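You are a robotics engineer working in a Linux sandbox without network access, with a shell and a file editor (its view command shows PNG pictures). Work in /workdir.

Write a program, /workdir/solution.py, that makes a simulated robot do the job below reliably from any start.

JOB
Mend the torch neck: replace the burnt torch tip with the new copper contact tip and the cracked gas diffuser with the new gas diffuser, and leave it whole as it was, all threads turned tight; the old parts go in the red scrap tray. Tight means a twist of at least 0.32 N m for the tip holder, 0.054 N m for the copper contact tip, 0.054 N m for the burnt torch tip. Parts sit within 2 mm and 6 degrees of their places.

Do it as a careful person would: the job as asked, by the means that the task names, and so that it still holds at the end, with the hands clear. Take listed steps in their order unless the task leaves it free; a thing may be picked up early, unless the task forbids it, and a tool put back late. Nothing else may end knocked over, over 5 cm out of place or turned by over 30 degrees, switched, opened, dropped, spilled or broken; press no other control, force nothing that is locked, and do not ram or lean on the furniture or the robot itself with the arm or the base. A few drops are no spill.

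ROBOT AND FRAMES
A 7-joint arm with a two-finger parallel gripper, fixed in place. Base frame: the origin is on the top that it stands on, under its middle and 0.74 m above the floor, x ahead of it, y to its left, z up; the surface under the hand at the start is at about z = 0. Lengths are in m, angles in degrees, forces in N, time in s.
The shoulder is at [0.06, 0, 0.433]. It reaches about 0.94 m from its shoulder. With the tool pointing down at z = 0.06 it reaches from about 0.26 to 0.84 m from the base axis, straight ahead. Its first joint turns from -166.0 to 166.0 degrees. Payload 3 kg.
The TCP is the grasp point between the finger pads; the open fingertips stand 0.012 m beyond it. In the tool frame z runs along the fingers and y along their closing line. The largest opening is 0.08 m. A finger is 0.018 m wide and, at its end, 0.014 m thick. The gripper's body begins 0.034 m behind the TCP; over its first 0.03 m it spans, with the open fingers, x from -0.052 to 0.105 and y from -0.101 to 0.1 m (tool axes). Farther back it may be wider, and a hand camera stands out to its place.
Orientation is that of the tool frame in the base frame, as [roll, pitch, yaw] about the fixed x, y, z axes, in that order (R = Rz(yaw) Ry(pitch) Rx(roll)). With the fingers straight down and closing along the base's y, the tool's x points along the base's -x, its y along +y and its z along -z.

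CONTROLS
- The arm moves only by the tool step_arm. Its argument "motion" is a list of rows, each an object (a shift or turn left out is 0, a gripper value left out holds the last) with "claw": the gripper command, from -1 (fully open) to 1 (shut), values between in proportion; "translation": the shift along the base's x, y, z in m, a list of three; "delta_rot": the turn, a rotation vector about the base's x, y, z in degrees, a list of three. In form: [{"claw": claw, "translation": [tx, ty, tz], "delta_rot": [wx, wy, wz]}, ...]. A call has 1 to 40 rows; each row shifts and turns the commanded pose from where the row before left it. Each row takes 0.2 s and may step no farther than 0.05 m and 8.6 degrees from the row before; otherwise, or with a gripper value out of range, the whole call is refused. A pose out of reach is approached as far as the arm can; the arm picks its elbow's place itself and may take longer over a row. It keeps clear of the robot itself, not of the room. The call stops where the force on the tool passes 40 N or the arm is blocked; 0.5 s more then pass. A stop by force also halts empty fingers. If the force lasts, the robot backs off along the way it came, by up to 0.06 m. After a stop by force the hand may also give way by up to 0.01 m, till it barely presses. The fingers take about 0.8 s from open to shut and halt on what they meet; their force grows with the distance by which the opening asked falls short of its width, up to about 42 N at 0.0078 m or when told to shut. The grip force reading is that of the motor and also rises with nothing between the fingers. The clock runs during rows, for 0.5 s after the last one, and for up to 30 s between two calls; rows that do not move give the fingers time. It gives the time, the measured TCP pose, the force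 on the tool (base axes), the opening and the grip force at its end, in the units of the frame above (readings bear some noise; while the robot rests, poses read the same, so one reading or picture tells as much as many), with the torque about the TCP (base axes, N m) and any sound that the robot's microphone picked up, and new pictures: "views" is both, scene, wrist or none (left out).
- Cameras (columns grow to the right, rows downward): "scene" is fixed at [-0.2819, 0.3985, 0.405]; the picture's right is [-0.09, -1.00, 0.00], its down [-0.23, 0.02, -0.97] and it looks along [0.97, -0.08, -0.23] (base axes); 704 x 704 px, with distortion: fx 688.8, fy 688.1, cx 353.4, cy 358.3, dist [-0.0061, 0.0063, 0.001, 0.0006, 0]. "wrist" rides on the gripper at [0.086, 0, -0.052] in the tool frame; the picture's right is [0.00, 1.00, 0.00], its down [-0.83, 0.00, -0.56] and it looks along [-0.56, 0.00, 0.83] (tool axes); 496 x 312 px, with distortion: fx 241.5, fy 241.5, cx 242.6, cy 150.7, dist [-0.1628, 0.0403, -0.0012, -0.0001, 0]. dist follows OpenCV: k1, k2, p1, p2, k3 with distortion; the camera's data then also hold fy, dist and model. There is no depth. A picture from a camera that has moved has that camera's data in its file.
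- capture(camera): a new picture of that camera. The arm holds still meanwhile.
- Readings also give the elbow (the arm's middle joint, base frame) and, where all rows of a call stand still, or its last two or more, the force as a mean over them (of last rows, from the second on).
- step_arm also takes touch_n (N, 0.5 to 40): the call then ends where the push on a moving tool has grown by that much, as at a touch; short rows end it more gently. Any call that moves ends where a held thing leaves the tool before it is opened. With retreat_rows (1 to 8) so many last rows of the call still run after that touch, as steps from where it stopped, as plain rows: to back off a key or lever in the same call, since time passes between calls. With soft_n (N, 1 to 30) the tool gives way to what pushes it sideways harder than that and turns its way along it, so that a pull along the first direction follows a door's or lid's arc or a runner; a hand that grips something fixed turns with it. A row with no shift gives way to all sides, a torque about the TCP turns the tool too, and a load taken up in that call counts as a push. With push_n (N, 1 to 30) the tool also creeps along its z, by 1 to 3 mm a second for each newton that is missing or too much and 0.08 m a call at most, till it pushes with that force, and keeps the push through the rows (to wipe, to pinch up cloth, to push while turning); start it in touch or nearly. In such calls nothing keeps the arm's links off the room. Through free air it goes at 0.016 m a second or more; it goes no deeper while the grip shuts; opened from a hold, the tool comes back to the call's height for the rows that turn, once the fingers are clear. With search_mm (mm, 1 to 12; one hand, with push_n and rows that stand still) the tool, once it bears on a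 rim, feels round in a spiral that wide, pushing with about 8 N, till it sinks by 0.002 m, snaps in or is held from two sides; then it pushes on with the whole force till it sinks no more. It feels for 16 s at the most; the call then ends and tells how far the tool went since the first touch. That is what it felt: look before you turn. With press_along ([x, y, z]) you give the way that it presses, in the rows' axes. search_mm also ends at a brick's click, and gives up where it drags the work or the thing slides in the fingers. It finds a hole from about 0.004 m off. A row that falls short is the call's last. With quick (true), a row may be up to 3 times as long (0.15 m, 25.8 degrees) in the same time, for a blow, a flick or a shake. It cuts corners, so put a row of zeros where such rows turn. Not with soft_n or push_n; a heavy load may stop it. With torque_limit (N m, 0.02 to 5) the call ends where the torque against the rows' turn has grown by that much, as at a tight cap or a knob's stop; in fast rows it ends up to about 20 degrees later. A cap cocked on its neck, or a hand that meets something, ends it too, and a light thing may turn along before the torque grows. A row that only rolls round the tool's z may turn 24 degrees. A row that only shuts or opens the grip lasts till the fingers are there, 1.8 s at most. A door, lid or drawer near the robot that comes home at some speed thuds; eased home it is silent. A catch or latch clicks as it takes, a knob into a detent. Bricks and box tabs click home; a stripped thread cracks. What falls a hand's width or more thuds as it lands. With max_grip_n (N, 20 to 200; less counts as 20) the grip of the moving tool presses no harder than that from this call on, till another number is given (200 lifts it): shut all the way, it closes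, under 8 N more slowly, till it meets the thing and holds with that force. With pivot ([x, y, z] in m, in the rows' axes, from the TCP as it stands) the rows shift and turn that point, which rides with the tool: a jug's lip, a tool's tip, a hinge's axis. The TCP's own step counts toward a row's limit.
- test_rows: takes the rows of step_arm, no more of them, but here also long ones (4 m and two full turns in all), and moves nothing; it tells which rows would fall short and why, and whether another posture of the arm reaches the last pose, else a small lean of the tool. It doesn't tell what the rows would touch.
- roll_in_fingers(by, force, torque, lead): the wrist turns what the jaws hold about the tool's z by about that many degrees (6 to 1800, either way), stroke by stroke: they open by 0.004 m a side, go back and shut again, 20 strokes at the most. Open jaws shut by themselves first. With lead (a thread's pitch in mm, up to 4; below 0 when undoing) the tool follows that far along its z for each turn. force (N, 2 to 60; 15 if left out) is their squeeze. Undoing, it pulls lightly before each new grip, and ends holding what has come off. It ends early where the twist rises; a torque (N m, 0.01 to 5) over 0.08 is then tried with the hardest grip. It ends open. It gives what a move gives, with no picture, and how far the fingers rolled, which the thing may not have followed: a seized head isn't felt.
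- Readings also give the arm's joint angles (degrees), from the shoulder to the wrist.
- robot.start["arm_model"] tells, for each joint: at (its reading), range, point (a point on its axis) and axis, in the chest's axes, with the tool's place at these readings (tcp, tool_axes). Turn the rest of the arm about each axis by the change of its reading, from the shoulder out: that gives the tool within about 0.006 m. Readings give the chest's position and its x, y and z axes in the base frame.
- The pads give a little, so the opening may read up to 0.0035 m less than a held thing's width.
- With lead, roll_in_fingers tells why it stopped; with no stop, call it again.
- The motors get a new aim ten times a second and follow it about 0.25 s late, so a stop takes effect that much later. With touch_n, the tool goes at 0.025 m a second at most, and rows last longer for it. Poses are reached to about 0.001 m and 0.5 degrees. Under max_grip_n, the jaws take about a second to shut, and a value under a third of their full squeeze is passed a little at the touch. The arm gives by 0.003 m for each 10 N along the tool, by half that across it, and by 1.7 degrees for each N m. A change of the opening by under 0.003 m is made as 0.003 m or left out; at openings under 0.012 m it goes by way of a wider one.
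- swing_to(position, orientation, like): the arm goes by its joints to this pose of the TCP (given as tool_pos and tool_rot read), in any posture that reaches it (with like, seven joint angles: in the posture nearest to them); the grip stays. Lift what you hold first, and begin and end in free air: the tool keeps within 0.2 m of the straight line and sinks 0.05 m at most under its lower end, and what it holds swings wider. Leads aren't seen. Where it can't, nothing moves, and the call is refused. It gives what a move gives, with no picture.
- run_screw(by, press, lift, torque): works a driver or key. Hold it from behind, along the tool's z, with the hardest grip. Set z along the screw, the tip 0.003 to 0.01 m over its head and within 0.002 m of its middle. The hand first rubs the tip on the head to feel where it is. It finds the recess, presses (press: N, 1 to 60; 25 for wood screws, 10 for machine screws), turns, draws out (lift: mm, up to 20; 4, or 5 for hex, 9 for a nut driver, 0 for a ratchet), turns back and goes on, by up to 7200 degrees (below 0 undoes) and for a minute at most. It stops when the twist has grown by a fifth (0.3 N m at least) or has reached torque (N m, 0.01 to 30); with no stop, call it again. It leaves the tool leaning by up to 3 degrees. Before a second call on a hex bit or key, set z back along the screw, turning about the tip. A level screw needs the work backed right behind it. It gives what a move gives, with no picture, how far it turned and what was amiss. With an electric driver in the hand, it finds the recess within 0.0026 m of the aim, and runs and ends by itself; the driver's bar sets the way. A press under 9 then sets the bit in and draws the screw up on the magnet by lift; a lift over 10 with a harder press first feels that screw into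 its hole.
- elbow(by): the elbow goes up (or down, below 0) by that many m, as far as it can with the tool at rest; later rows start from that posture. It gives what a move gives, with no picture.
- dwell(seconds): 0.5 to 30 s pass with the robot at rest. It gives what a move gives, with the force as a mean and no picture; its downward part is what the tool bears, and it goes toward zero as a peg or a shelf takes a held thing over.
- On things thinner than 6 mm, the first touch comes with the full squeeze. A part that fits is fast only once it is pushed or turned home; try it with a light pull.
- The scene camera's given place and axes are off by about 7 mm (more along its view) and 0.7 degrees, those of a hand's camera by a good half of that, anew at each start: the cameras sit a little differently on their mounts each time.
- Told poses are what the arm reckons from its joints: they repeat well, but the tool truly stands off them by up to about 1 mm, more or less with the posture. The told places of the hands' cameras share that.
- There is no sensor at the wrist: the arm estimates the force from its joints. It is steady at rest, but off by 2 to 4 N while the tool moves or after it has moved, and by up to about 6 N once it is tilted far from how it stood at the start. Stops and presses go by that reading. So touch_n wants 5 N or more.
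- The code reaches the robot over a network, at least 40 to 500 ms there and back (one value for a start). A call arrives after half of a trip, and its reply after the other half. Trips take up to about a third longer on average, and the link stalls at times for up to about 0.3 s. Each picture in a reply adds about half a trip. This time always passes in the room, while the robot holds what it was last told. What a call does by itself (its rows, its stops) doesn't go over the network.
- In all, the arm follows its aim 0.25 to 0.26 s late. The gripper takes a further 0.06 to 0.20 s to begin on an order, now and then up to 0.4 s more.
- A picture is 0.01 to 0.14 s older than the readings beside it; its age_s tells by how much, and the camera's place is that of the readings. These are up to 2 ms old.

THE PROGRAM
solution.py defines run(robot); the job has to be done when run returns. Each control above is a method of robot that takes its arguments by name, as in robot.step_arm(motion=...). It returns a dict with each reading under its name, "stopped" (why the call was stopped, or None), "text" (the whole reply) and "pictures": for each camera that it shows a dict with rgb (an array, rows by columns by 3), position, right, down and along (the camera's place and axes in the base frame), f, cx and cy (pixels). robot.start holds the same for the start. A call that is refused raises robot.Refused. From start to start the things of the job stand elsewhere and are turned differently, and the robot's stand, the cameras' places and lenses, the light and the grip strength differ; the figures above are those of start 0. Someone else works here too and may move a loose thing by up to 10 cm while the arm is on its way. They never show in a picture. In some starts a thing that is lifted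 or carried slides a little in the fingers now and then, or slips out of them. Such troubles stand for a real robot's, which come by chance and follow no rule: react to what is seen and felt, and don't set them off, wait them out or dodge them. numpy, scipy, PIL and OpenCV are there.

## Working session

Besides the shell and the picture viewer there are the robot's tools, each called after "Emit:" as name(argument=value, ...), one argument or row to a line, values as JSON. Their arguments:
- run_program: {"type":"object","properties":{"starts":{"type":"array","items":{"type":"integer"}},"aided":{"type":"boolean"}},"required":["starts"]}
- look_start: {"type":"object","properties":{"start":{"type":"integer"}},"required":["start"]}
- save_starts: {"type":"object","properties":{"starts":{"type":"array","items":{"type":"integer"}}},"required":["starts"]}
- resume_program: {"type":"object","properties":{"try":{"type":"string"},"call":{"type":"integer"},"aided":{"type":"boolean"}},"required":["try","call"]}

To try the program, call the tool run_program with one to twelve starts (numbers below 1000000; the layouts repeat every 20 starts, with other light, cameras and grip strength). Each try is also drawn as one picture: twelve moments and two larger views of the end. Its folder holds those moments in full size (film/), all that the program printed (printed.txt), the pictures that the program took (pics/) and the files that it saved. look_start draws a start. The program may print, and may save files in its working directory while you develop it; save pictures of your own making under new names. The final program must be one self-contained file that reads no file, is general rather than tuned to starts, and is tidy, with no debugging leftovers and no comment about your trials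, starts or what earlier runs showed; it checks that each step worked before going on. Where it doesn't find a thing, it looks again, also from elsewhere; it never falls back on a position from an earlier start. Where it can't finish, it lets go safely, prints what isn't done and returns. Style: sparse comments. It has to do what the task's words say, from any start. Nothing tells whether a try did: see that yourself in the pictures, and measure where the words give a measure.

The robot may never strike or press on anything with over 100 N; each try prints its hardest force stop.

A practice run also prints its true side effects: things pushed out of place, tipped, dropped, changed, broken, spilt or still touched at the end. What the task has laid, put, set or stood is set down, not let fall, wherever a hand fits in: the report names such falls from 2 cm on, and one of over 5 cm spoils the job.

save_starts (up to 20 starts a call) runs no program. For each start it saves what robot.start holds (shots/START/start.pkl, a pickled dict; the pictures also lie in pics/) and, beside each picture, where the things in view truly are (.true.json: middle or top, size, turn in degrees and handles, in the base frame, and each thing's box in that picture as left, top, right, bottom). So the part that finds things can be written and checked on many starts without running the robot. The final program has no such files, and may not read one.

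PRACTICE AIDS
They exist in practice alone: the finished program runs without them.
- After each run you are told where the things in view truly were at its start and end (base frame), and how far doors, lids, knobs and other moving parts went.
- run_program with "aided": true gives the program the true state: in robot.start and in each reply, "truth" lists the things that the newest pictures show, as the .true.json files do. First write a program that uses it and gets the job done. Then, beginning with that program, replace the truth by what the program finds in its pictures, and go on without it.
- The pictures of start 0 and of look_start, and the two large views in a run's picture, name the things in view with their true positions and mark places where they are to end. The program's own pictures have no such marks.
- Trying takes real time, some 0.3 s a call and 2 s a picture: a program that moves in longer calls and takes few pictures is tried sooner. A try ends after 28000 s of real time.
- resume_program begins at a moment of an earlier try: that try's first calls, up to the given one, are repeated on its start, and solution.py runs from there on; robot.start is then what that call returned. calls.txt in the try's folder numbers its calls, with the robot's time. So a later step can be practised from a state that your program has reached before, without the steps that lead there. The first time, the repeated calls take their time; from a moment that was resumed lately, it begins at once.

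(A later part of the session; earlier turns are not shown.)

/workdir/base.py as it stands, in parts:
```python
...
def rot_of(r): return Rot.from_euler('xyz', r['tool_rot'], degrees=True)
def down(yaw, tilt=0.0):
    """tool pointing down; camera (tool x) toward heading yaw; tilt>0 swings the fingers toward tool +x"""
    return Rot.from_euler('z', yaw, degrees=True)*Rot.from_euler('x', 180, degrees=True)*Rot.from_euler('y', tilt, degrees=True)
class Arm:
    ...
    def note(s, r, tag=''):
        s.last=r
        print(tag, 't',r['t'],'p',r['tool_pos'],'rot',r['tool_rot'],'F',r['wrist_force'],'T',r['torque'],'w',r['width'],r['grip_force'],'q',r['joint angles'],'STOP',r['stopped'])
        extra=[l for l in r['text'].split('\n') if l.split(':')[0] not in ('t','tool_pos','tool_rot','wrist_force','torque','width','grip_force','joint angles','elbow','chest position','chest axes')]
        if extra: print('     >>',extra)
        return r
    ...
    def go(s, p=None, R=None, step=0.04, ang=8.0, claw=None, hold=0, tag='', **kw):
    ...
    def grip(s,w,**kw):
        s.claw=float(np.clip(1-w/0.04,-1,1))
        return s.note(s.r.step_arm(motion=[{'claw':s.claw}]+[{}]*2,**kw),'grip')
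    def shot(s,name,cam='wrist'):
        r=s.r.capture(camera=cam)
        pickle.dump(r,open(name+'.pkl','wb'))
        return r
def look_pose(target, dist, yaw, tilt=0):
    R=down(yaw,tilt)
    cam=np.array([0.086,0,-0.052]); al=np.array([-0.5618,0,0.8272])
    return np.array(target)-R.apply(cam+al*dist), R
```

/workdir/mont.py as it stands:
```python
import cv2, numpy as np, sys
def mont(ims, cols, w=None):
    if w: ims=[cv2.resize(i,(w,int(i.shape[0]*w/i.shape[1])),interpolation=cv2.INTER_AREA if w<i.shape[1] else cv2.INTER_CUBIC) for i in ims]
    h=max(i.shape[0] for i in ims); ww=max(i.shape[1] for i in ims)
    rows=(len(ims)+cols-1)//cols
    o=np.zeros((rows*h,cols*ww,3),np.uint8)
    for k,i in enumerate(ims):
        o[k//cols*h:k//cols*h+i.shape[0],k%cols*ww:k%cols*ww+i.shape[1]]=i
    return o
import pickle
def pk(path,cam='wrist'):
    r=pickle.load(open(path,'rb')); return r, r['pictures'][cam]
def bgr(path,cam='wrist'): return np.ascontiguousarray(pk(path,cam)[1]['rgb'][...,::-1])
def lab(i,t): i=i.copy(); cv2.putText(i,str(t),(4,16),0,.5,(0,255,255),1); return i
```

View /workdir/v/a.png

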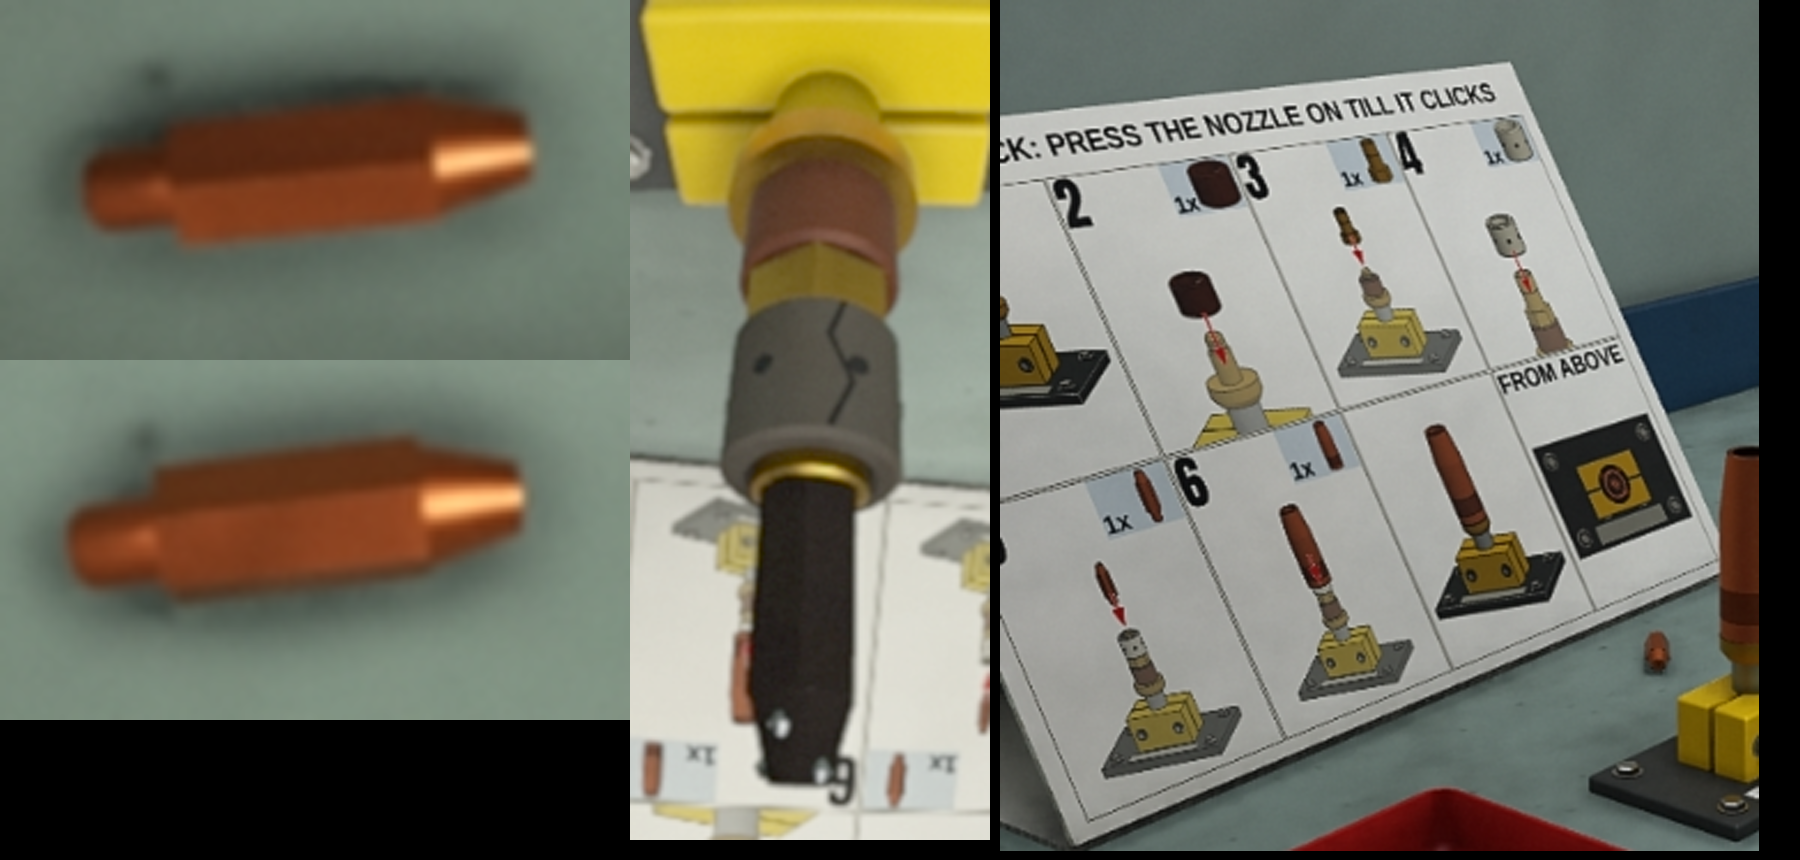

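```bash
cd /workdir; sed -n 24,37p runs/002_start0/calls.txt | tr '\n' ';'; python3 - <<'E'
s=open('base.py').read()
s=s.replace("""not in ('t',""","""not in ("joints allow a turn about the tool's z of",'mean force','t',""").replace("'q',r['joint angles'],'STOP',r['stopped'])","'q7',r['joint angles'][6])")
s+='''
def tr(r,*names):
    for t in r.get('truth',[]):
        if any(n in t['name'] for n in names): print('   TRUE',t['name'],t.get('centre'),t['yaw'],t.get('tilt'))
'''
open('base.py','w').write(s)
E
cat > e1.py <<'E'
def run(robot):
    a=Arm(robot)
    T=np.array([0.495,0.283,0.0])
    a.go(T+[0,0,0.16],down(225))
    a.grip(0.03)
    a.go(T+[0,0,0.126],down(225)); a.go(T+[0,0,0.126],down(225)); r=a.shot('a')
    a.grip(0.0); r=a.shot('b'); tr(r,'burnt','holder')
    for k in range(8):
        r=a.note(robot.roll_in_fingers(by=-360,lead=-1.0,force=20),'roll'); print([ (k,v) for k,v in r.items() if k not in a.r.start and k!='truth'])
        q=a.shot('c%d'%k); tr(q,'burnt','holder')
        if r['width']<0.0135: break
    a.claw=1
    a.go(T+[0,0,0.17],step=0.005); r=a.shot('d'); tr(r,'burnt','holder')
E
cat base.py e1.py > solution.py
```

```text
24 27.8 s step_arm;25 29.3 s step_arm;26 29.5 s capture;27 31.4 s step_arm;28 32.9 s step_arm;29 34.3 s step_arm;30 34.4 s capture;31 35.4 s step_arm;32 35.5 s capture;33 36.6 s step_arm;34 38.7 s step_arm;35 39.8 s step_arm;36 40.0 s capture;37 40.2 s capture;
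```

Emit:
resume_program(
  try="runs/002_start0",
  call=29,
  aided=true,
)

```text
start 0: the program ran to its end; ended at 182 s after 19 calls; force stops 0; side effects: tn tip worn is still touched; picture: runs/003_start0/film.png
truly, at the start (base frame, m): new gas diffuser middle [0.492, 0.162, 0.01], turned -93.0 degrees; copper contact tip middle [0.448, 0.183, 0.006], turned -113.0 degrees; copper torch nozzle middle [0.495, 0.283, 0.101], turned -135.0 degrees; burnt torch tip middle [0.495, 0.283, 0.119], turned -135.0 degrees; scrap top [0.636, 0.438, 0.004], turned -135.0 degrees; torch leaflet middle [0.616, 0.027, 0.133], turned -144.0 degrees
truly, at the end (base frame, m): neck insulator middle [0.495, 0.283, 0.07], turned -135.0 degrees; new gas diffuser middle [0.492, 0.162, 0.01], turned -93.0 degrees; tip holder middle [0.495, 0.283, 0.093], turned -135.0 degrees; copper contact tip middle [0.448, 0.183, 0.006], turned -113.0 degrees; copper torch nozzle middle [0.396, 0.383, 0.039], turned -135.0 degrees; burnt torch tip middle [0.495, 0.283, 0.164], turned 73.0 degrees; cracked gas diffuser middle [0.495, 0.283, 0.097], turned -135.0 degrees; scrap top [0.636, 0.438, 0.004], turned -135.0 degrees; red scrap tray middle [0.636, 0.438, 0.015], turned -135.0 degrees; torch leaflet middle [0.616, 0.027, 0.133], turned -144.0 degrees
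, 0.0, -135.3] F [-0.8, -0.9, 0.6] T [0.05, -0.22, 0.08] w 0.0303 0.1 q7 3.0
 t 39.6 p [0.4951, 0.2832, 0.126] rot [179.8, 0.0, -134.8] F [-0.5, -1.1, 0.7] T [0.11, -0.18, 0.08] w 0.0303 0.0 q7 2.7
grip t 41.6 p [0.495, 0.2832, 0.1259] rot [179.8, 0.0, -134.8] F [-0.5, -1.1, 0.6] T [0.1, -0.18, 0.1] w 0.0108 41.7 q7 2.7
   TRUE tip holder [0.495, 0.283, 0.093] -135.0 0
   TRUE burnt torch tip [0.495, 0.283, 0.119] -135.0 0
roll t 65.8 p [0.4949, 0.2827, 0.1272] rot [179.8, 0.0, 45.6] F [1.1, -0.5, -0.1] T [0.06, -0.1, -0.02] w 0.0192 0.1 q7 -154.5
     >> ['fingers rolled: -360.0', 'strokes: 3']
[('mean force', [1.07, -0.48, -0.1]), ('fingers rolled', -360.0), ('strokes', 3)]
   TRUE tip holder [0.495, 0.283, 0.093] -135.0 0
   TRUE burnt torch tip [0.495, 0.283, 0.121] -151.0 0
roll t 98.1 p [0.4947, 0.2827, 0.1286] rot [179.8, -0.3, 45.9] F [-0.6, -1.7, -0.2] T [0.32, -0.25, 0.23] w 0.0192 0.1 q7 -155.3
     >> ['fingers rolled: -360.0', 'strokes: 3']
[('mean force', [-0.58, -1.71, -0.16]), ('fingers rolled', -360.0), ('strokes', 3)]
   TRUE tip holder [0.495, 0.283, 0.093] -135.0 0
   TRUE burnt torch tip [0.495, 0.283, 0.122] -151.0 0
roll t 130.7 p [0.495, 0.283, 0.1295] rot [-179.9, -0.4, 46.8] F [-0.9, -0.5, 1.0] T [0.06, -0.22, 0.06] w 0.0192 0.1 q7 -156.8
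     >> ['fingers rolled: -360.0', 'strokes: 3']
[('mean force', [-0.93, -0.54, 0.95]), ('fingers rolled', -360.0), ('strokes', 3)]
   TRUE tip holder [0.495, 0.283, 0.093] -135.0 0
   TRUE burnt torch tip [0.495, 0.283, 0.123] -149.0 0
roll t 162.7 p [0.495, 0.2828, 0.1303] rot [-179.5, -0.4, 48.0] F [-0.3, -0.8, -0.1] T [0.27, -0.08, 0.13] w 0.0192 0.1 q7 -158.3
     >> ['fingers rolled: -360.0', 'strokes: 3']
[('mean force', [-0.19, -0.84, -0.2]), ('fingers rolled', -360.0), ('strokes', 3)]
   TRUE tip holder [0.495, 0.283, 0.093] -135.0 0
   TRUE burnt torch tip [0.495, 0.283, 0.124] -148.0 0
roll t 179.7 p [0.4955, 0.2831, 0.1355] rot [-179.6, -0.3, 88.1] F [-0.2, -0.5, -0.9] T [0.22, -0.2, 0.07] w 0.0111 17.6 q7 -195.9
     >> ['fingers rolled: -220.0', 'strokes: 2', 'stopped: it has come off its thread and is still held']
[('fingers rolled', -220.0), ('strokes', 2)]
   TRUE tip holder [0.495, 0.283, 0.093] -135.0 0
   TRUE burnt torch tip [0.495, 0.283, 0.13] 73.0 1
 t 182.0 p [0.4946, 0.2833, 0.17] rot [-179.6, -0.3, 88.1] F [0.2, -2.1, 0.1] T [0.27, -0.07, 0.14] w 0.0108 42.1 q7 -198.7
   TRUE tip holder [0.495, 0.283, 0.093] -135.0 0
   TRUE burnt torch tip [0.495, 0.283, 0.164] 73.0 1
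```

```bash
cd /workdir; tail -4 runs/003_start0/calls.txt; cat > e1.py <<'E'
def run(robot):
    a=Arm(robot); a.claw=1
    T=np.array([0.495,0.283,0.0])
    a.go(T+[0,0,0.17],down(-90)); a.go(T+[0,0,0.17],down(-90)); a.shot('a')
    a.go(T+[0,0,0.142],down(-90)); a.shot('b')
    r=a.go(T+[0,0,0.128],step=0.001,touch_n=6); tr(a.shot('c'),'burnt')
    a.grip(0.03); robot.dwell(seconds=2); tr(a.shot('d'),'burnt')
    a.grip(0.0); tr(a.shot('e'),'burnt')
    for k in range(3):
        r=a.note(robot.roll_in_fingers(by=720,lead=1.25,force=15,torque=0.1),'roll')
        q=a.shot('f%d'%k); tr(q,'burnt','holder')
        if r['stopped']: break
    r=a.note(robot.roll_in_fingers(by=-1800,lead=-1.25,force=20),'roll'); tr(a.shot('g'),'burnt','holder')
    a.claw=1
    a.go(T+[0,0,0.17],step=0.005)
    a.go([0.636,0.438,0.17],down(215));  a.go([0.636,0.438,0.04]); a.go([0.636,0.438,0.02],touch_n=6); a.grip(0.03); tr(a.shot('h'),'burnt')
    a.go([0.636,0.438,0.17]); a.grip(0.04); a.go(T+[0,0,0.17],down(225)); a.go(T+[0,0,0.13]);a.shot('i'); a.go(T+[0,0,0.102]); a.go(T+[0,0,0.102]); a.shot('j')
    a.grip(0.0,max_grip_n=20); a.go(T+[0,0,0.14],step=0.004); tr(a.shot('k'),'diffuser')
    a.go(T+[0,0,0.17]); a.shot('l')
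    a.go([0.61,0.41,0.17],down(215));  a.go([0.61,0.41,0.03]); a.go([0.61,0.41,0.01],touch_n=6); a.grip(0.04); tr(a.shot('m'),'diffuser','burnt')
    a.go([0.61,0.41,0.17]); a.go(T+[0,0,0.17],down(225)); a.shot('n'); a.go(T+[0,0,0.12]); a.shot('o')
    a.go(T+[0,0,0.17])
    p,R=look_pose(T+[0,0,0.1],0.09,135,-25); a.go(p+[0,0,.05],R);a.go(p,R); r=a.shot('p')
E
cat base.py e1.py > solution.py
```

```text
45 179.7 s roll_in_fingers
46 179.9 s capture
47 182.0 s step_arm
48 182.2 s capture
```

Emit:
resume_program(
  try="runs/003_start0",
  call=47,
  aided=true,
)

```text
start 0: the program ran to its end; ended at 404 s after 53 calls; force stops 1, the hardest at 40 N; side effects: none; picture: runs/004_start0/film.png
truly, at the start (base frame, m): new gas diffuser middle [0.492, 0.162, 0.01], turned -93.0 degrees; copper contact tip middle [0.448, 0.183, 0.006], turned -113.0 degrees; copper torch nozzle middle [0.495, 0.283, 0.101], turned -135.0 degrees; burnt torch tip middle [0.495, 0.283, 0.119], turned -135.0 degrees; scrap top [0.636, 0.438, 0.004], turned -135.0 degrees; torch leaflet middle [0.616, 0.027, 0.133], turned -144.0 degrees
truly, at the end (base frame, m): neck insulator middle [0.495, 0.282, 0.07], turned -135.0 degrees; new gas diffuser middle [0.49, 0.161, 0.01], turned -95.0 degrees; tip holder middle [0.495, 0.283, 0.093], turned -135.0 degrees; copper contact tip middle [0.448, 0.183, 0.006], turned -113.0 degrees; copper torch nozzle middle [0.396, 0.383, 0.039], turned -135.0 degrees; burnt torch tip middle [0.495, 0.283, 0.123], turned 150.0 degrees; cracked gas diffuser middle [0.504, 0.176, 0.01], turned 40.0 degrees; scrap top [0.637, 0.439, 0.004], turned -135.0 degrees; red scrap tray middle [0.637, 0.439, 0.015], turned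 -135.0 degrees; torch leaflet middle [0.616, 0.027, 0.133], turned -144.0 degrees
as the arm can: row 1 (row 1: joint 7 at its end (1 is at the shoulder); short by 0.02 m and 0.0 degrees)']
 t 395.7 p [0.5095, 0.2981, 0.154] rot [179.9, 0.6, 109.8] F [0.4, 0.6, 2.0] T [0.07, -0.22, 0.16] w 0.0201 19.6 q7 -208.9
     >> ['out of reach, approached as far as the arm can: row 1 (row 1: joint 7 at its end (1 is at the shoulder); short by 0.023 m and 0.0 degrees)', "stopped in row 1: the force on the tool changed by as much as was asked; the commanded pose now lies on the row's line, as far along as the tool got"]
grip t 397.4 p [0.5095, 0.2981, 0.154] rot [179.9, 0.6, 109.8] F [-0.2, 0.5, 1.1] T [0.09, -0.25, 0.14] w 0.0402 0.0 q7 -208.9
   TRUE new gas diffuser [0.49, 0.161, 0.01] -95.0 0
   TRUE burnt torch tip [0.495, 0.283, 0.123] 144.0 0
   TRUE cracked gas diffuser [0.504, 0.176, 0.01] 40.0 90
 t 398.5 p [0.5139, 0.3025, 0.1551] rot [179.5, 0.8, 109.7] F [-0.1, 0.0, 1.0] T [0.1, -0.3, 0.05] w 0.0402 0.0 q7 -208.8
     >> ['out of reach, approached as far as the arm can: row 1 (row 1: joint 7 at its end (1 is at the shoulder); short by 0.032 m and 0.0 degrees)']
 t 399.3 p [0.5138, 0.3026, 0.1551] rot [179.4, 0.8, 109.8] F [-0.2, 0.0, 1.0] T [0.09, -0.29, 0.05] w 0.0402 0.0 q7 -208.8
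     >> ['out of reach, approached as far as the arm can: row 1 (row 1: joint 7 at its end (1 is at the shoulder); short by 0.002 m and 8.0 degrees)']
 t 400.6 p [0.505, 0.2997, 0.1456] rot [179.4, 0.6, 109.9] F [1.2, -0.4, -0.2] T [0.12, -0.1, 0.23] w 0.0402 0.0 q7 -208.1
     >> ['stops so far: 1, the hardest at 40 N', 'stopped in row 2: the force on the tool passed its limit at 40 N (the readings are from after the stop); the commanded pose is now the measured one']
 t 401.7 p [0.4953, 0.2827, 0.1693] rot [179.3, 0.6, 109.9] F [0.1, 0.5, 0.2] T [0.17, 0.02, 0.17] w 0.0402 0.1 q7 -208.3
     >> ['stops so far: 1, the hardest at 40 N']
 t 402.5 p [0.4963, 0.2821, 0.1709] rot [179.3, 1.5, 110.8] F [-0.4, -0.2, 0.8] T [0.17, -0.02, 0.21] w 0.0402 0.1 q7 -208.8
     >> ['out of reach, approached as far as the arm can: row 1 (row 1: joint 7 at its end (1 is at the shoulder); short by 0.004 m and 6.0 degrees)', 'stops so far: 1, the hardest at 40 N']
 t 403.4 p [0.4963, 0.2821, 0.1701] rot [179.3, 1.6, 110.8] F [-0.3, -0.5, 1.0] T [0.14, -0.05, 0.21] w 0.0402 0.0 q7 -208.8
     >> ['out of reach, approached as far as the arm can: row 1 (row 1: joint 7 at its end (1 is at the shoulder); short by 0.008 m and 6.0 degrees)', 'stops so far: 1, the hardest at 40 N']
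```

```bash
cd /workdir; grep -v "out of reach" runs/004_start0/printed.txt | cut -c1-170 | head -48; python3 -c "
from mont import *
d='runs/004_start0/'
f=lambda i:(255*(i/255.)**.7).astype(np.uint8)
cv2.imwrite('v/a.png',mont([lab(f(bgr(d+n+'.pkl'))[40:,140:350],n) for n in ['a','b','c','d','f0','g']],6,300))
"
```

```text
 t 187.3 p [0.4949, 0.2825, 0.17] rot [179.9, 0.0, -89.3] F [-1.0, -0.7, 0.2] T [0.06, -0.36, 0.1] w 0.0108 41.8 q7 -41.4
 t 188.2 p [0.4953, 0.2833, 0.1698] rot [179.9, 0.0, -90.5] F [-0.8, -0.8, 0.4] T [0.09, -0.26, 0.18] w 0.0108 41.8 q7 -40.3
 t 189.3 p [0.4943, 0.2836, 0.1427] rot [179.9, 0.1, -89.9] F [0.2, -0.5, 0.4] T [0.29, -0.27, 0.21] w 0.0108 42.4 q7 -38.4
 t 192.7 p [0.4949, 0.2824, 0.1314] rot [179.9, 0.1, -90.0] F [0.1, -2.4, 1.3] T [0.27, -0.08, 0.22] w 0.0108 41.7 q7 -37.8
     >> ["stopped in row 13: the force on the tool changed by as much as was asked; the commanded pose now lies on the row's line, as far along as the tool got"]
   TRUE burnt torch tip [0.495, 0.283, 0.124] -105.0 0
grip t 194.5 p [0.495, 0.2835, 0.1311] rot [179.9, 0.1, -90.0] F [0.2, -2.3, 1.1] T [0.28, -0.07, 0.18] w 0.0297 0.1 q7 -37.7
   TRUE burnt torch tip [0.495, 0.283, 0.124] -105.0 0
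grip t 199.0 p [0.4948, 0.2834, 0.131] rot [-179.7, 0.1, -90.0] F [3.0, -1.3, 0.7] T [0.24, -0.15, 0.18] w 0.0108 42.5 q7 -37.1
   TRUE burnt torch tip [0.495, 0.283, 0.124] -105.0 0
roll t 239.0 p [0.4952, 0.2828, 0.1282] rot [-179.5, 0.2, 89.9] F [0.3, -0.5, 0.8] T [0.14, 0.06, 0.33] w 0.0192 0.3 q7 104.2
     >> ['fingers rolled: 720.0', 'strokes: 5']
   TRUE tip holder [0.495, 0.283, 0.093] -135.0 0
   TRUE burnt torch tip [0.495, 0.283, 0.122] -105.0 0
roll t 287.0 p [0.4949, 0.2831, 0.1249] rot [-179.4, 0.0, 88.7] F [0.1, 0.9, 0.0] T [0.08, -0.04, 0.19] w 0.0192 0.1 q7 103.9
     >> ['fingers rolled: 720.0', 'strokes: 5']
   TRUE tip holder [0.495, 0.283, 0.093] -135.0 0
   TRUE burnt torch tip [0.495, 0.283, 0.119] -103.0 0
roll t 307.2 p [0.4949, 0.2836, 0.1248] rot [179.7, -0.4, -96.2] F [0.5, -1.0, 0.2] T [0.17, -0.15, 0.23] w 0.0192 0.1 q7 -37.6
     >> ['fingers rolled: 2.0', 'strokes: 2', 'stopped: the twist at the wrist rose to the torque asked for']
   TRUE tip holder [0.495, 0.283, 0.093] -135.0 0
   TRUE burnt torch tip [0.495, 0.283, 0.119] -106.0 0
roll t 370.5 p [0.4948, 0.282, 0.1282] rot [179.9, 0.4, 84.9] F [0.6, -0.5, 0.4] T [0.31, 0.01, 0.29] w 0.0192 0.0 q7 -192.4
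     >> ['fingers rolled: -900.0', 'strokes: 6']
   TRUE tip holder [0.495, 0.283, 0.093] -135.0 0
   TRUE burnt torch tip [0.495, 0.283, 0.122] 69.0 0
 t 372.8 p [0.4955, 0.2833, 0.1645] rot [179.9, 0.5, 84.9] F [0.4, -0.2, 0.2] T [0.15, -0.04, 0.0] w 0.0 31.5 q7 -195.5
     >> ['stopped in row 8: the held thing left the tool; the commanded pose is now the measured one']
 t 375.2 p [0.5209, 0.3124, 0.1653] rot [-179.8, 0.5, 108.7] F [-0.1, -0.4, -0.5] T [0.26, -0.25, 0.2] w 0.0 31.4 q7 -208.7
 t 376.9 p [0.5299, 0.3171, 0.1599] rot [179.7, 0.6, 108.2] F [-1.7, -1.1, 0.0] T [0.24, -0.56, -0.02] w 0.0 31.6 q7 -208.6
 t 377.9 p [0.5309, 0.3205, 0.1566] rot [179.7, 0.6, 108.2] F [-1.2, -0.9, 1.2] T [0.21, -0.49, 0.08] w 0.0 31.1 q7 -208.6
grip t 379.6 p [0.5309, 0.3204, 0.1566] rot [179.7, 0.6, 108.2] F [-1.2, -0.9, 1.3] T [0.22, -0.48, 0.08] w 0.03 0.0 q7 -208.6
   TRUE burnt torch tip [0.495, 0.283, 0.123] 87.0 0
 t 380.7 p [0.5337, 0.3232, 0.1568] rot [179.7, 0.7, 108.2] F [-0.7, -0.7, 0.6] T [0.2, -0.46, 0.06] w 0.03 0.0 q7 -208.8
grip t 382.1 p [0.5338, 0.3231, 0.1568] rot [179.7, 0.7, 108.2] F [-0.8, -0.7, 0.5] T [0.2, -0.48, 0.07] w 0.0399 0.0 q7 -208.8
 t 383.1 p [0.5338, 0.3231, 0.1569] rot [179.7, 0.7, 108.2] F [-0.7, -0.7, 0.7] T [0.21, -0.47, 0.06] w 0.0399 0.1 q7 -208.8
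 t 384.3 p [0.495, 0.2825, 0.1297] rot [179.7, 0.6, 108.2] F [1.7, -0.8, 1.1] T [0.16, -0.02, 0.11] w 0.0399 0.2 q7 -206.2
 t 385.3 p [0.4949, 0.2838, 0.1074] rot [179.4, 0.6, 108.3] F [-2.6, -3.2, 14.6] T [0.4, -0.3, 0.12] w 0.0399 0.1 q7 -205.6
 t 386.2 p [0.495, 0.2839, 0.1073] rot [179.1, 0.4, 108.3] F [-3.4, -3.2, 25.1] T [0.38, -0.34, 0.1] w 0.0399 0.0 q7 -205.5
grip t 388.8 p [0.495, 0.284, 0.1073] rot [179.1, 0.5, 108.1] F [-4.0, -4.1, 26.8] T [0.42, -0.34, 0.12] w 0.0201 20.1 q7 -205.3
 t 391.3 p [0.4947, 0.2826, 0.1277] rot [179.6, 0.5, 108.2] F [-0.1, 3.9, -1.7] T [0.06, -0.18, -0.02] w 0.0201 19.9 q7 -206.0
   TRUE new gas diffuser [0.492, 0.162, 0.01] -93.0 0
   TRUE cracked gas diffuser [0.495, 0.282, 0.117] -136.0 1
 t 392.6 p [0.4952, 0.2819, 0.1712] rot [179.6, 0.7, 108.1] F [0.6, 0.1, -0.5] T [0.19, -0.14, 0.06] w 0.0201 19.7 q7 -206.7
 t 393.7 p [0.498, 0.2838, 0.1714] rot [179.6, 0.5, 109.8] F [-0.6, -0.7, 0.1] T [0.05, -0.28, 0.15] w 0.0201 20.2 q7 -208.5
 t 394.5 p [0.506, 0.2939, 0.1603] rot [179.6, 0.5, 109.8] F [-0.2, -0.4, 1.4] T [-0.13, -0.21, 0.08] w 0.0201 19.7 q7 -208.7
 t 395.7 p [0.5095, 0.2981, 0.154] rot [179.9, 0.6, 109.8] F [0.4, 0.6, 2.0] T [0.07, -0.22, 0.16] w 0.0201 19.6 q7 -208.9
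grip t 397.4 p [0.5095, 0.2981, 0.154] rot [179.9, 0.6, 109.8] F [-0.2, 0.5, 1.1] T [0.09, -0.25, 0.14] w 0.0402 0.0 q7 -208.9
```

View /workdir/v/a.png

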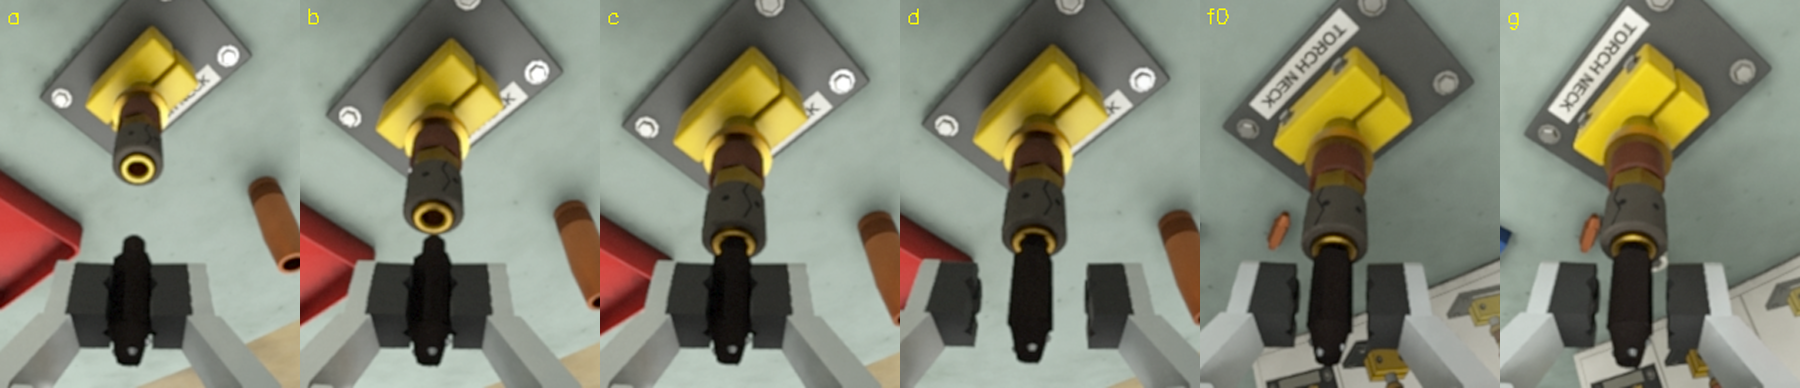

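```bash
cd /workdir
cat > kin.py <<'E'
class Kin:
    def __init__(s, start):
        m=start['arm_model']; C=np.array(start['chest axes'],float).T; c=np.array(start['chest position'],float)
        s.q0=np.array(m['at']); s.lo,s.hi=np.array(m['range']).T
        s.pt=np.array(m['point'])@C.T+c; ax=np.array(m['axis'])@C.T; s.ax=ax/np.linalg.norm(ax,axis=1)[:,None]
        s.tcp=C@np.array(m['tcp'])+c; s.R0=Rot.from_matrix(C@np.array(m['tool_axes']).T).as_matrix()
        s.K=np.array([[[0,-a[2],a[1]],[a[2],0,-a[0]],[-a[1],a[0],0]] for a in s.ax]); s.K2=s.K@s.K
    def fk(s,q):
        q=np.atleast_2d(q); d=np.radians(q-s.q0); n=len(q)
        R=np.tile(np.eye(3),(n,1,1)); t=np.zeros((n,3)); P=np.empty((n,7,3)); A=np.empty((n,7,3))
        for i in range(7):
            P[:,i]=R@s.pt[i]+t; A[:,i]=R@s.ax[i]
            R=R@(np.eye(3)+np.sin(d[:,i])[:,None,None]*s.K[i]+(1-np.cos(d[:,i]))[:,None,None]*s.K2[i])
            t=P[:,i]-R@s.pt[i]
        return R@s.tcp+t, R@s.R0, P, A
    def ik(s,p,R,q,it=60):
        q=np.array(np.atleast_2d(q),float)
        for k in range(it):
            x,Q,P,A=s.fk(q)
            e=np.c_[p-x,Rot.from_matrix(R@Q.transpose(0,2,1)).as_rotvec()*0.3]
            J=np.concatenate([np.cross(A,x[:,None]-P),A*0.3],2).transpose(0,2,1)
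            dq=np.degrees((J.transpose(0,2,1)@np.linalg.solve(J@J.transpose(0,2,1)+1e-4*np.eye(6),e[...,None]))[...,0])
            dq*=np.minimum(1,15/(np.abs(dq).max(1,keepdims=True)+1e-9))
            q=np.clip(q+dq,s.lo+3,s.hi-3)
        return q,np.linalg.norm(e,axis=1)
E
python3 - <<'E'
exec(open('/workdir/base.py').read()); exec(open('/workdir/kin.py').read())
st=pickle.load(open('/workdir/shots/0/start.pkl','rb')); k=Kin(st)
import glob
for f in sorted(glob.glob('/workdir/runs/002*/?.pkl')):
    r=pickle.load(open(f,'rb')); x,Q,P,A=k.fk(r['joint angles']); print(np.round((x[0]-r['tool_pos'])*1000,1), np.round((Rot.from_matrix(Q[0])*rot_of(r).inv()).as_rotvec(degrees=True),2), np.round(P[0,3]-r['elbow'],4))
E
cat > e1.py <<'E'
def run(robot):
    a=Arm(robot)
    P=np.array([0.33,0.36,0.0])
    a.go(P+[0,0,0.3]); a.grip(0.02)
    def probe(R,z,name):
        a.go(P+[0,0,0.16]); a.go(P+[0,0,0.16],R); a.go(P+[0,0,z],R); 
        r=a.go(P+[0,0,-0.005],R,step=0.004,touch_n=6)
        print('PROBE',name,r['tool_pos'][2],r['wrist_force'],r['torque'],r['joint angles'],r['stopped']); a.shot(name,'scene')
        a.go(P+[0,0,0.16])
    probe(down(135),0.03,'v')
    for t,z in ((-15,0.03),(-25,0.04),(-35,0.06),(-45,0.08),(-60,0.1)): probe(down(135,t),z,'cd%d'%-t)
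    for t,z in ((15,0.03),(30,0.03),(45,0.04),(55,0.05),(65,0.07),(75,0.08),(90,0.11)): probe(down(135,t),z,'cu%d'%t)
    for t,z in ((15,0.04),(30,0.06),(45,0.08)): probe(down(135)*Rot.from_euler('x',t,degrees=True),z,'ro%d'%t)
E
cat base.py kin.py e1.py > solution.py
```

```text
Traceback (most recent call last):
  File "<stdin>", line 5, in <module>
KeyError: 'joint angles'
```

Emit:
save_starts(
  starts=[21,35,38,1018,24,54],
)

```text
shots/21: start.pkl, pics/000_scene.true.json, pics/000_wrist.true.json
shots/35: start.pkl, pics/000_scene.true.json, pics/000_wrist.true.json
shots/38: start.pkl, pics/000_scene.true.json, pics/000_wrist.true.json
shots/1018: start.pkl, pics/000_scene.true.json, pics/000_wrist.true.json
shots/24: start.pkl, pics/000_scene.true.json, pics/000_wrist.true.json
shots/54: start.pkl, pics/000_scene.true.json, pics/000_wrist.true.json
```

Emit:
run_program(
  starts=[0],
  aided=true,
)

```text
start 0: the program ran to its end; ended at 131 s after 98 calls; force stops 2, the hardest at 40 N; side effects: none; picture: runs/006_start0/film.png
truly, at the start (base frame, m): new gas diffuser middle [0.492, 0.162, 0.01], turned -93.0 degrees; copper contact tip middle [0.448, 0.183, 0.006], turned -113.0 degrees; copper torch nozzle middle [0.495, 0.283, 0.101], turned -135.0 degrees; burnt torch tip middle [0.495, 0.283, 0.119], turned -135.0 degrees; scrap top [0.636, 0.438, 0.004], turned -135.0 degrees; torch leaflet middle [0.616, 0.027, 0.133], turned -144.0 degrees
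truly, at the end (base frame, m): new gas diffuser middle [0.492, 0.162, 0.01], turned -93.0 degrees; copper contact tip middle [0.448, 0.183, 0.006], turned -113.0 degrees; copper torch nozzle middle [0.496, 0.284, 0.102], turned -135.0 degrees; scrap top [0.636, 0.438, 0.004], turned -135.0 degrees; red scrap tray middle [0.636, 0.438, 0.015], turned -135.0 degrees; torch leaflet middle [0.616, 0.027, 0.133], turned -144.0 degrees
 q7 77.7
     >> ['hardest press of base, trunk or arm so far: 43 N', 'stops so far: 5, the hardest at 40 N']
 t 121.3 p [0.3302, 0.3595, 0.0229] rot [-150.1, -0.1, 135.1] F [0.1, -0.4, 2.2] T [-0.06, -0.02, 0.23] w 0.0201 0.1 q7 76.0
     >> ['hardest press of base, trunk or arm so far: 43 N', 'stops so far: 5, the hardest at 40 N', "stopped in row 11: the force on the tool changed by as much as was asked; the commanded pose now lies on the row's line, as far along as the tool got"]
PROBE ro30 0.0229 [0.1, -0.4, 2.2] [-0.06, -0.02, 0.23] [76.6, 50.6, -22.4, 115.2, 30.2, 51.8, 76.0] stopped in row 11: the force on the tool changed by as much as was asked; the commanded pose now lies on the row's line, as far along as the tool got
 t 123.1 p [0.3297, 0.3589, 0.1599] rot [-150.1, -0.1, 135.1] F [-1.2, -1.2, 0.3] T [0.01, -0.3, 0.02] w 0.0201 0.0 q7 81.6
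     >> ['hardest press of base, trunk or arm so far: 43 N', 'stops so far: 5, the hardest at 40 N']
 t 124.0 p [0.3301, 0.3613, 0.1597] rot [-150.0, -0.1, 135.1] F [-1.0, -1.3, 0.3] T [-0.02, -0.38, 0.08] w 0.0201 0.2 q7 81.7
     >> ['hardest press of base, trunk or arm so far: 43 N', 'stops so far: 5, the hardest at 40 N']
 t 125.0 p [0.3304, 0.3591, 0.1605] rot [-134.9, -0.3, 135.1] F [-2.6, -1.4, -0.2] T [-0.24, -0.13, 0.31] w 0.0201 0.1 q7 81.0
     >> ['hardest press of base, trunk or arm so far: 43 N', 'stops so far: 5, the hardest at 40 N']
 t 126.2 p [0.3299, 0.3604, 0.0789] rot [-134.8, 0.3, 135.1] F [-1.6, 0.4, 1.1] T [-0.23, -0.22, 0.27] w 0.0201 0.0 q7 80.3
     >> ['hardest press of base, trunk or arm so far: 43 N', 'stops so far: 5, the hardest at 40 N']
 t 129.2 p [0.3301, 0.3603, 0.0412] rot [-135.0, 0.3, 135.1] F [-1.9, -1.0, 1.7] T [0.03, -0.08, 0.18] w 0.0201 0.0 q7 79.5
     >> ['hardest press of base, trunk or arm so far: 43 N', 'stops so far: 5, the hardest at 40 N', "stopped in row 11: the force on the tool changed by as much as was asked; the commanded pose now lies on the row's line, as far along as the tool got"]
PROBE ro45 0.0412 [-1.9, -1.0, 1.7] [0.03, -0.08, 0.18] [74.0, 55.6, -23.2, 102.8, 24.8, 73.7, 79.5] stopped in row 11: the force on the tool changed by as much as was asked; the commanded pose now lies on the row's line, as far along as the tool got
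 t 130.7 p [0.3301, 0.3595, 0.1601] rot [-135.3, 0.2, 135.0] F [-1.4, -0.1, 0.6] T [-0.18, -0.08, 0.01] w 0.0201 0.1 q7 82.1
     >> ['hardest press of base, trunk or arm so far: 43 N', 'stops so far: 5, the hardest at 40 N']
```

```bash
cd /workdir; grep -E "PROBE" runs/006_start0/printed.txt | cut -c1-160; grep -n -B2 -m3 "hardest press" runs/006_start0/printed.txt | cut -c1-330; python3 -c "
import json,pickle
for s in (21,35,38,1018,24,54):
    d={}
    for c in ('scene','wrist'):
        for t in json.load(open(f'shots/{s}/pics/000_{c}.true.json'))['things']: d[t['name']]=t
    st=pickle.load(open(f'shots/{s}/start.pkl','rb'))
    print(s,st['tool_pos'],st['pictures']['scene']['position'],st['pictures']['wrist']['f'],st['pictures']['wrist']['cx'],[(t['centre'],t['yaw']) for n,t in d.items() if 'new' in n or 'contact' in n or 'leaf' in n])
from mont import *
d='runs/006_start0/'
cv2.imwrite('v/a.png',mont([lab(bgr(d+n+'.pkl','scene')[200:704,0:560],n) for n in ['v','cd35','cd60','cu45','cu65','cu75','cu90','ro45']],4,450))
"
```

```text
PROBE v 0.0124 [-0.8, -0.9, -0.4] [0.24, -0.26, 0.24] [53.6, 44.0, -0.1, 136.0, 1.7, -0.1, 96.7] stopped in row 7: the force on the tool passed its limit at 40 
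PROBE cd15 0.0141 [0.2, -1.7, 0.3] [0.27, -0.12, 0.22] [86.0, 48.4, -21.4, 133.4, 19.6, 7.3, 95.6] stopped in row 7: the force on the tool changed by as much as
PROBE cd25 0.0149 [0.6, -0.9, -0.4] [0.0, -0.05, 0.17] [102.1, 55.0, -32.3, 131.2, 22.3, 14.4, 101.3] stopped in row 9: the force on the tool passed its limit a
PROBE cd35 0.0151 [-0.8, -1.0, -1.7] [-0.05, -0.28, 0.22] [117.5, 66.1, -41.7, 127.1, 31.5, 24.9, 101.4] stopped in row 14: the force on the tool changed by as 
PROBE cd45 0.0328 [-0.6, -0.2, -1.0] [-0.25, -0.39, 0.21] [127.8, 74.0, -48.5, 125.0, 32.2, 35.2, 104.3] stopped in row 14: the force on the tool changed by as 
PROBE cd60 0.1231 [0.2, -0.5, -1.3] [-0.02, -0.17, 0.34] [131.6, 63.7, -55.1, 128.9, 5.9, 44.7, 119.2] None
PROBE cu15 0.0139 [-0.1, -1.7, 1.7] [0.22, -0.07, 0.32] [69.7, 45.0, -12.2, 127.7, 81.7, 23.2, 26.5] stopped in row 6: the force on the tool changed by as much 
PROBE cu30 0.0151 [-1.4, -1.5, 1.4] [0.15, -0.39, 0.16] [64.1, 45.4, -14.0, 126.7, 86.7, 39.5, 16.0] stopped in row 6: the force on the tool changed by as much 
PROBE cu45 0.015 [-0.4, -2.2, 2.4] [-0.06, -0.34, -0.01] [56.8, 48.3, -14.3, 124.0, 86.1, 55.8, 11.1] stopped in row 9: the force on the tool changed by as much
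PROBE cu55 0.0168 [-1.3, -2.2, 2.6] [0.06, -0.05, -0.08] [51.5, 51.1, -13.2, 121.3, 84.7, 65.7, 8.9] stopped in row 10: the force on the tool changed by as much
PROBE cu65 0.0281 [-1.5, -1.4, 1.9] [0.09, -0.26, 0.04] [47.3, 53.5, -13.0, 118.6, 82.7, 76.1, 8.1] stopped in row 12: the force on the tool changed by as much 
PROBE cu75 0.0436 [-2.9, -3.7, 0.0] [0.31, -0.35, -0.14] [41.9, 56.1, -11.3, 115.2, 80.3, 85.7, 6.7] stopped in row 13: the arm was blocked (forearm on somethin
PROBE cu90 0.0855 [-3.3, -2.5, 1.3] [-0.17, -0.2, 0.03] [36.1, 57.5, -9.2, 112.9, 77.5, 99.7, 7.2] stopped in row 9: the arm was blocked (forearm on something o
PROBE ro15 0.0182 [-1.4, -0.6, 2.7] [0.12, -0.18, 0.16] [76.6, 46.3, -18.5, 125.6, 37.0, 30.0, 71.5] stopped in row 8: the force on the tool changed by as much 
PROBE ro30 0.0229 [0.1, -0.4, 2.2] [-0.06, -0.02, 0.23] [76.6, 50.6, -22.4, 115.2, 30.2, 51.8, 76.0] stopped in row 11: the force on the tool changed by as much
PROBE ro45 0.0412 [-1.9, -1.0, 1.7] [0.03, -0.08, 0.18] [74.0, 55.6, -23.2, 102.8, 24.8, 73.7, 79.5] stopped in row 11: the force on the tool changed by as much
126-     >> ['stops so far: 3, the hardest at 40 N']
127- t 97.8 p [0.3345, 0.3624, 0.0436] rot [176.3, -74.9, 138.5] F [-2.9, -3.7, 0.0] T [0.31, -0.35, -0.14] w 0.0201 0.0 q7 6.7
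128:     >> ['the forearm leant on something, up to 45 N', 'hardest press of base, trunk or arm so far: 43 N', 'stops so far: 4, the hardest at 40 N', 'stopped in row 13: the arm was blocked (forearm on something outside); the commanded pose is now the measured one']
129-PROBE cu75 0.0436 [-2.9, -3.7, 0.0] [0.31, -0.35, -0.14] [41.9, 56.1, -11.3, 115.2, 80.3, 85.7, 6.7] stopped in row 13: the arm was blocked (forearm on something outside); the commanded pose is now the measured one
130- t 99.3 p [0.3294, 0.3593, 0.1597] rot [176.8, -74.8, 138.0] F [-2.7, -2.5, 0.5] T [0.13, -0.17, -0.17] w 0.0201 0.1 q7 13.1
131:     >> ['the forearm leant on something, up to 6 N', 'hardest press of base, trunk or arm so far: 43 N', 'stops so far: 4, the hardest at 40 N']
132- t 100.2 p [0.3298, 0.3607, 0.1594] rot [176.6, -74.9, 138.3] F [-2.2, -2.9, 0.1] T [0.23, -0.22, -0.11] w 0.0201 0.0 q7 13.1
133:     >> ['hardest press of base, trunk or arm so far: 43 N', 'stops so far: 4, the hardest at 40 N']
21 [0.4435, 0.0849, 0.3797] [ 1.1447 -0.5185  0.4509] 241.5 242.6 [([0.751, -0.052, 0.01], -90.0), ([0.647, 0.083, 0.014], -47.0), ([0.56, 0.388, 0.133], 0.0)]
35 [0.4857, 0.2784, 0.3254] [1.2415 1.1394 0.5949] 241.5 242.6 [([0.682, 0.202, 0.01], -35.0), ([0.496, 0.186, 0.011], -139.0), ([0.798, 0.064, 0.133], -143.0)]
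38 [0.4318, 0.2171, 0.3833] [-0.0925  0.4061  0.4799] 241.5 242.6 [([0.512, 0.219, 0.01], -11.0), ([0.606, 0.127, 0.014], 171.0)]
1018 [0.4678, 0.128, 0.3942] [1.3678 0.5995 0.4262] 241.5 242.6 [([0.512, 0.219, 0.01], -11.0), ([0.606, 0.127, 0.014], 171.0)]
24 [0.4853, -0.0033, 0.3548] [ 1.6891 -0.1999  0.5427] 241.5 242.6 [([0.746, 0.023, 0.01], -164.0), ([0.792, 0.284, 0.006], 98.0), ([0.521, 0.352, 0.133], 5.0)]
54 [0.2509, 0.318, 0.3691] [ 1.3413 -0.3013  0.3892] 241.5 242.6 [([0.832, 0.058, 0.01], -178.0), ([0.624, 0.127, 0.006], -74.0)]
```

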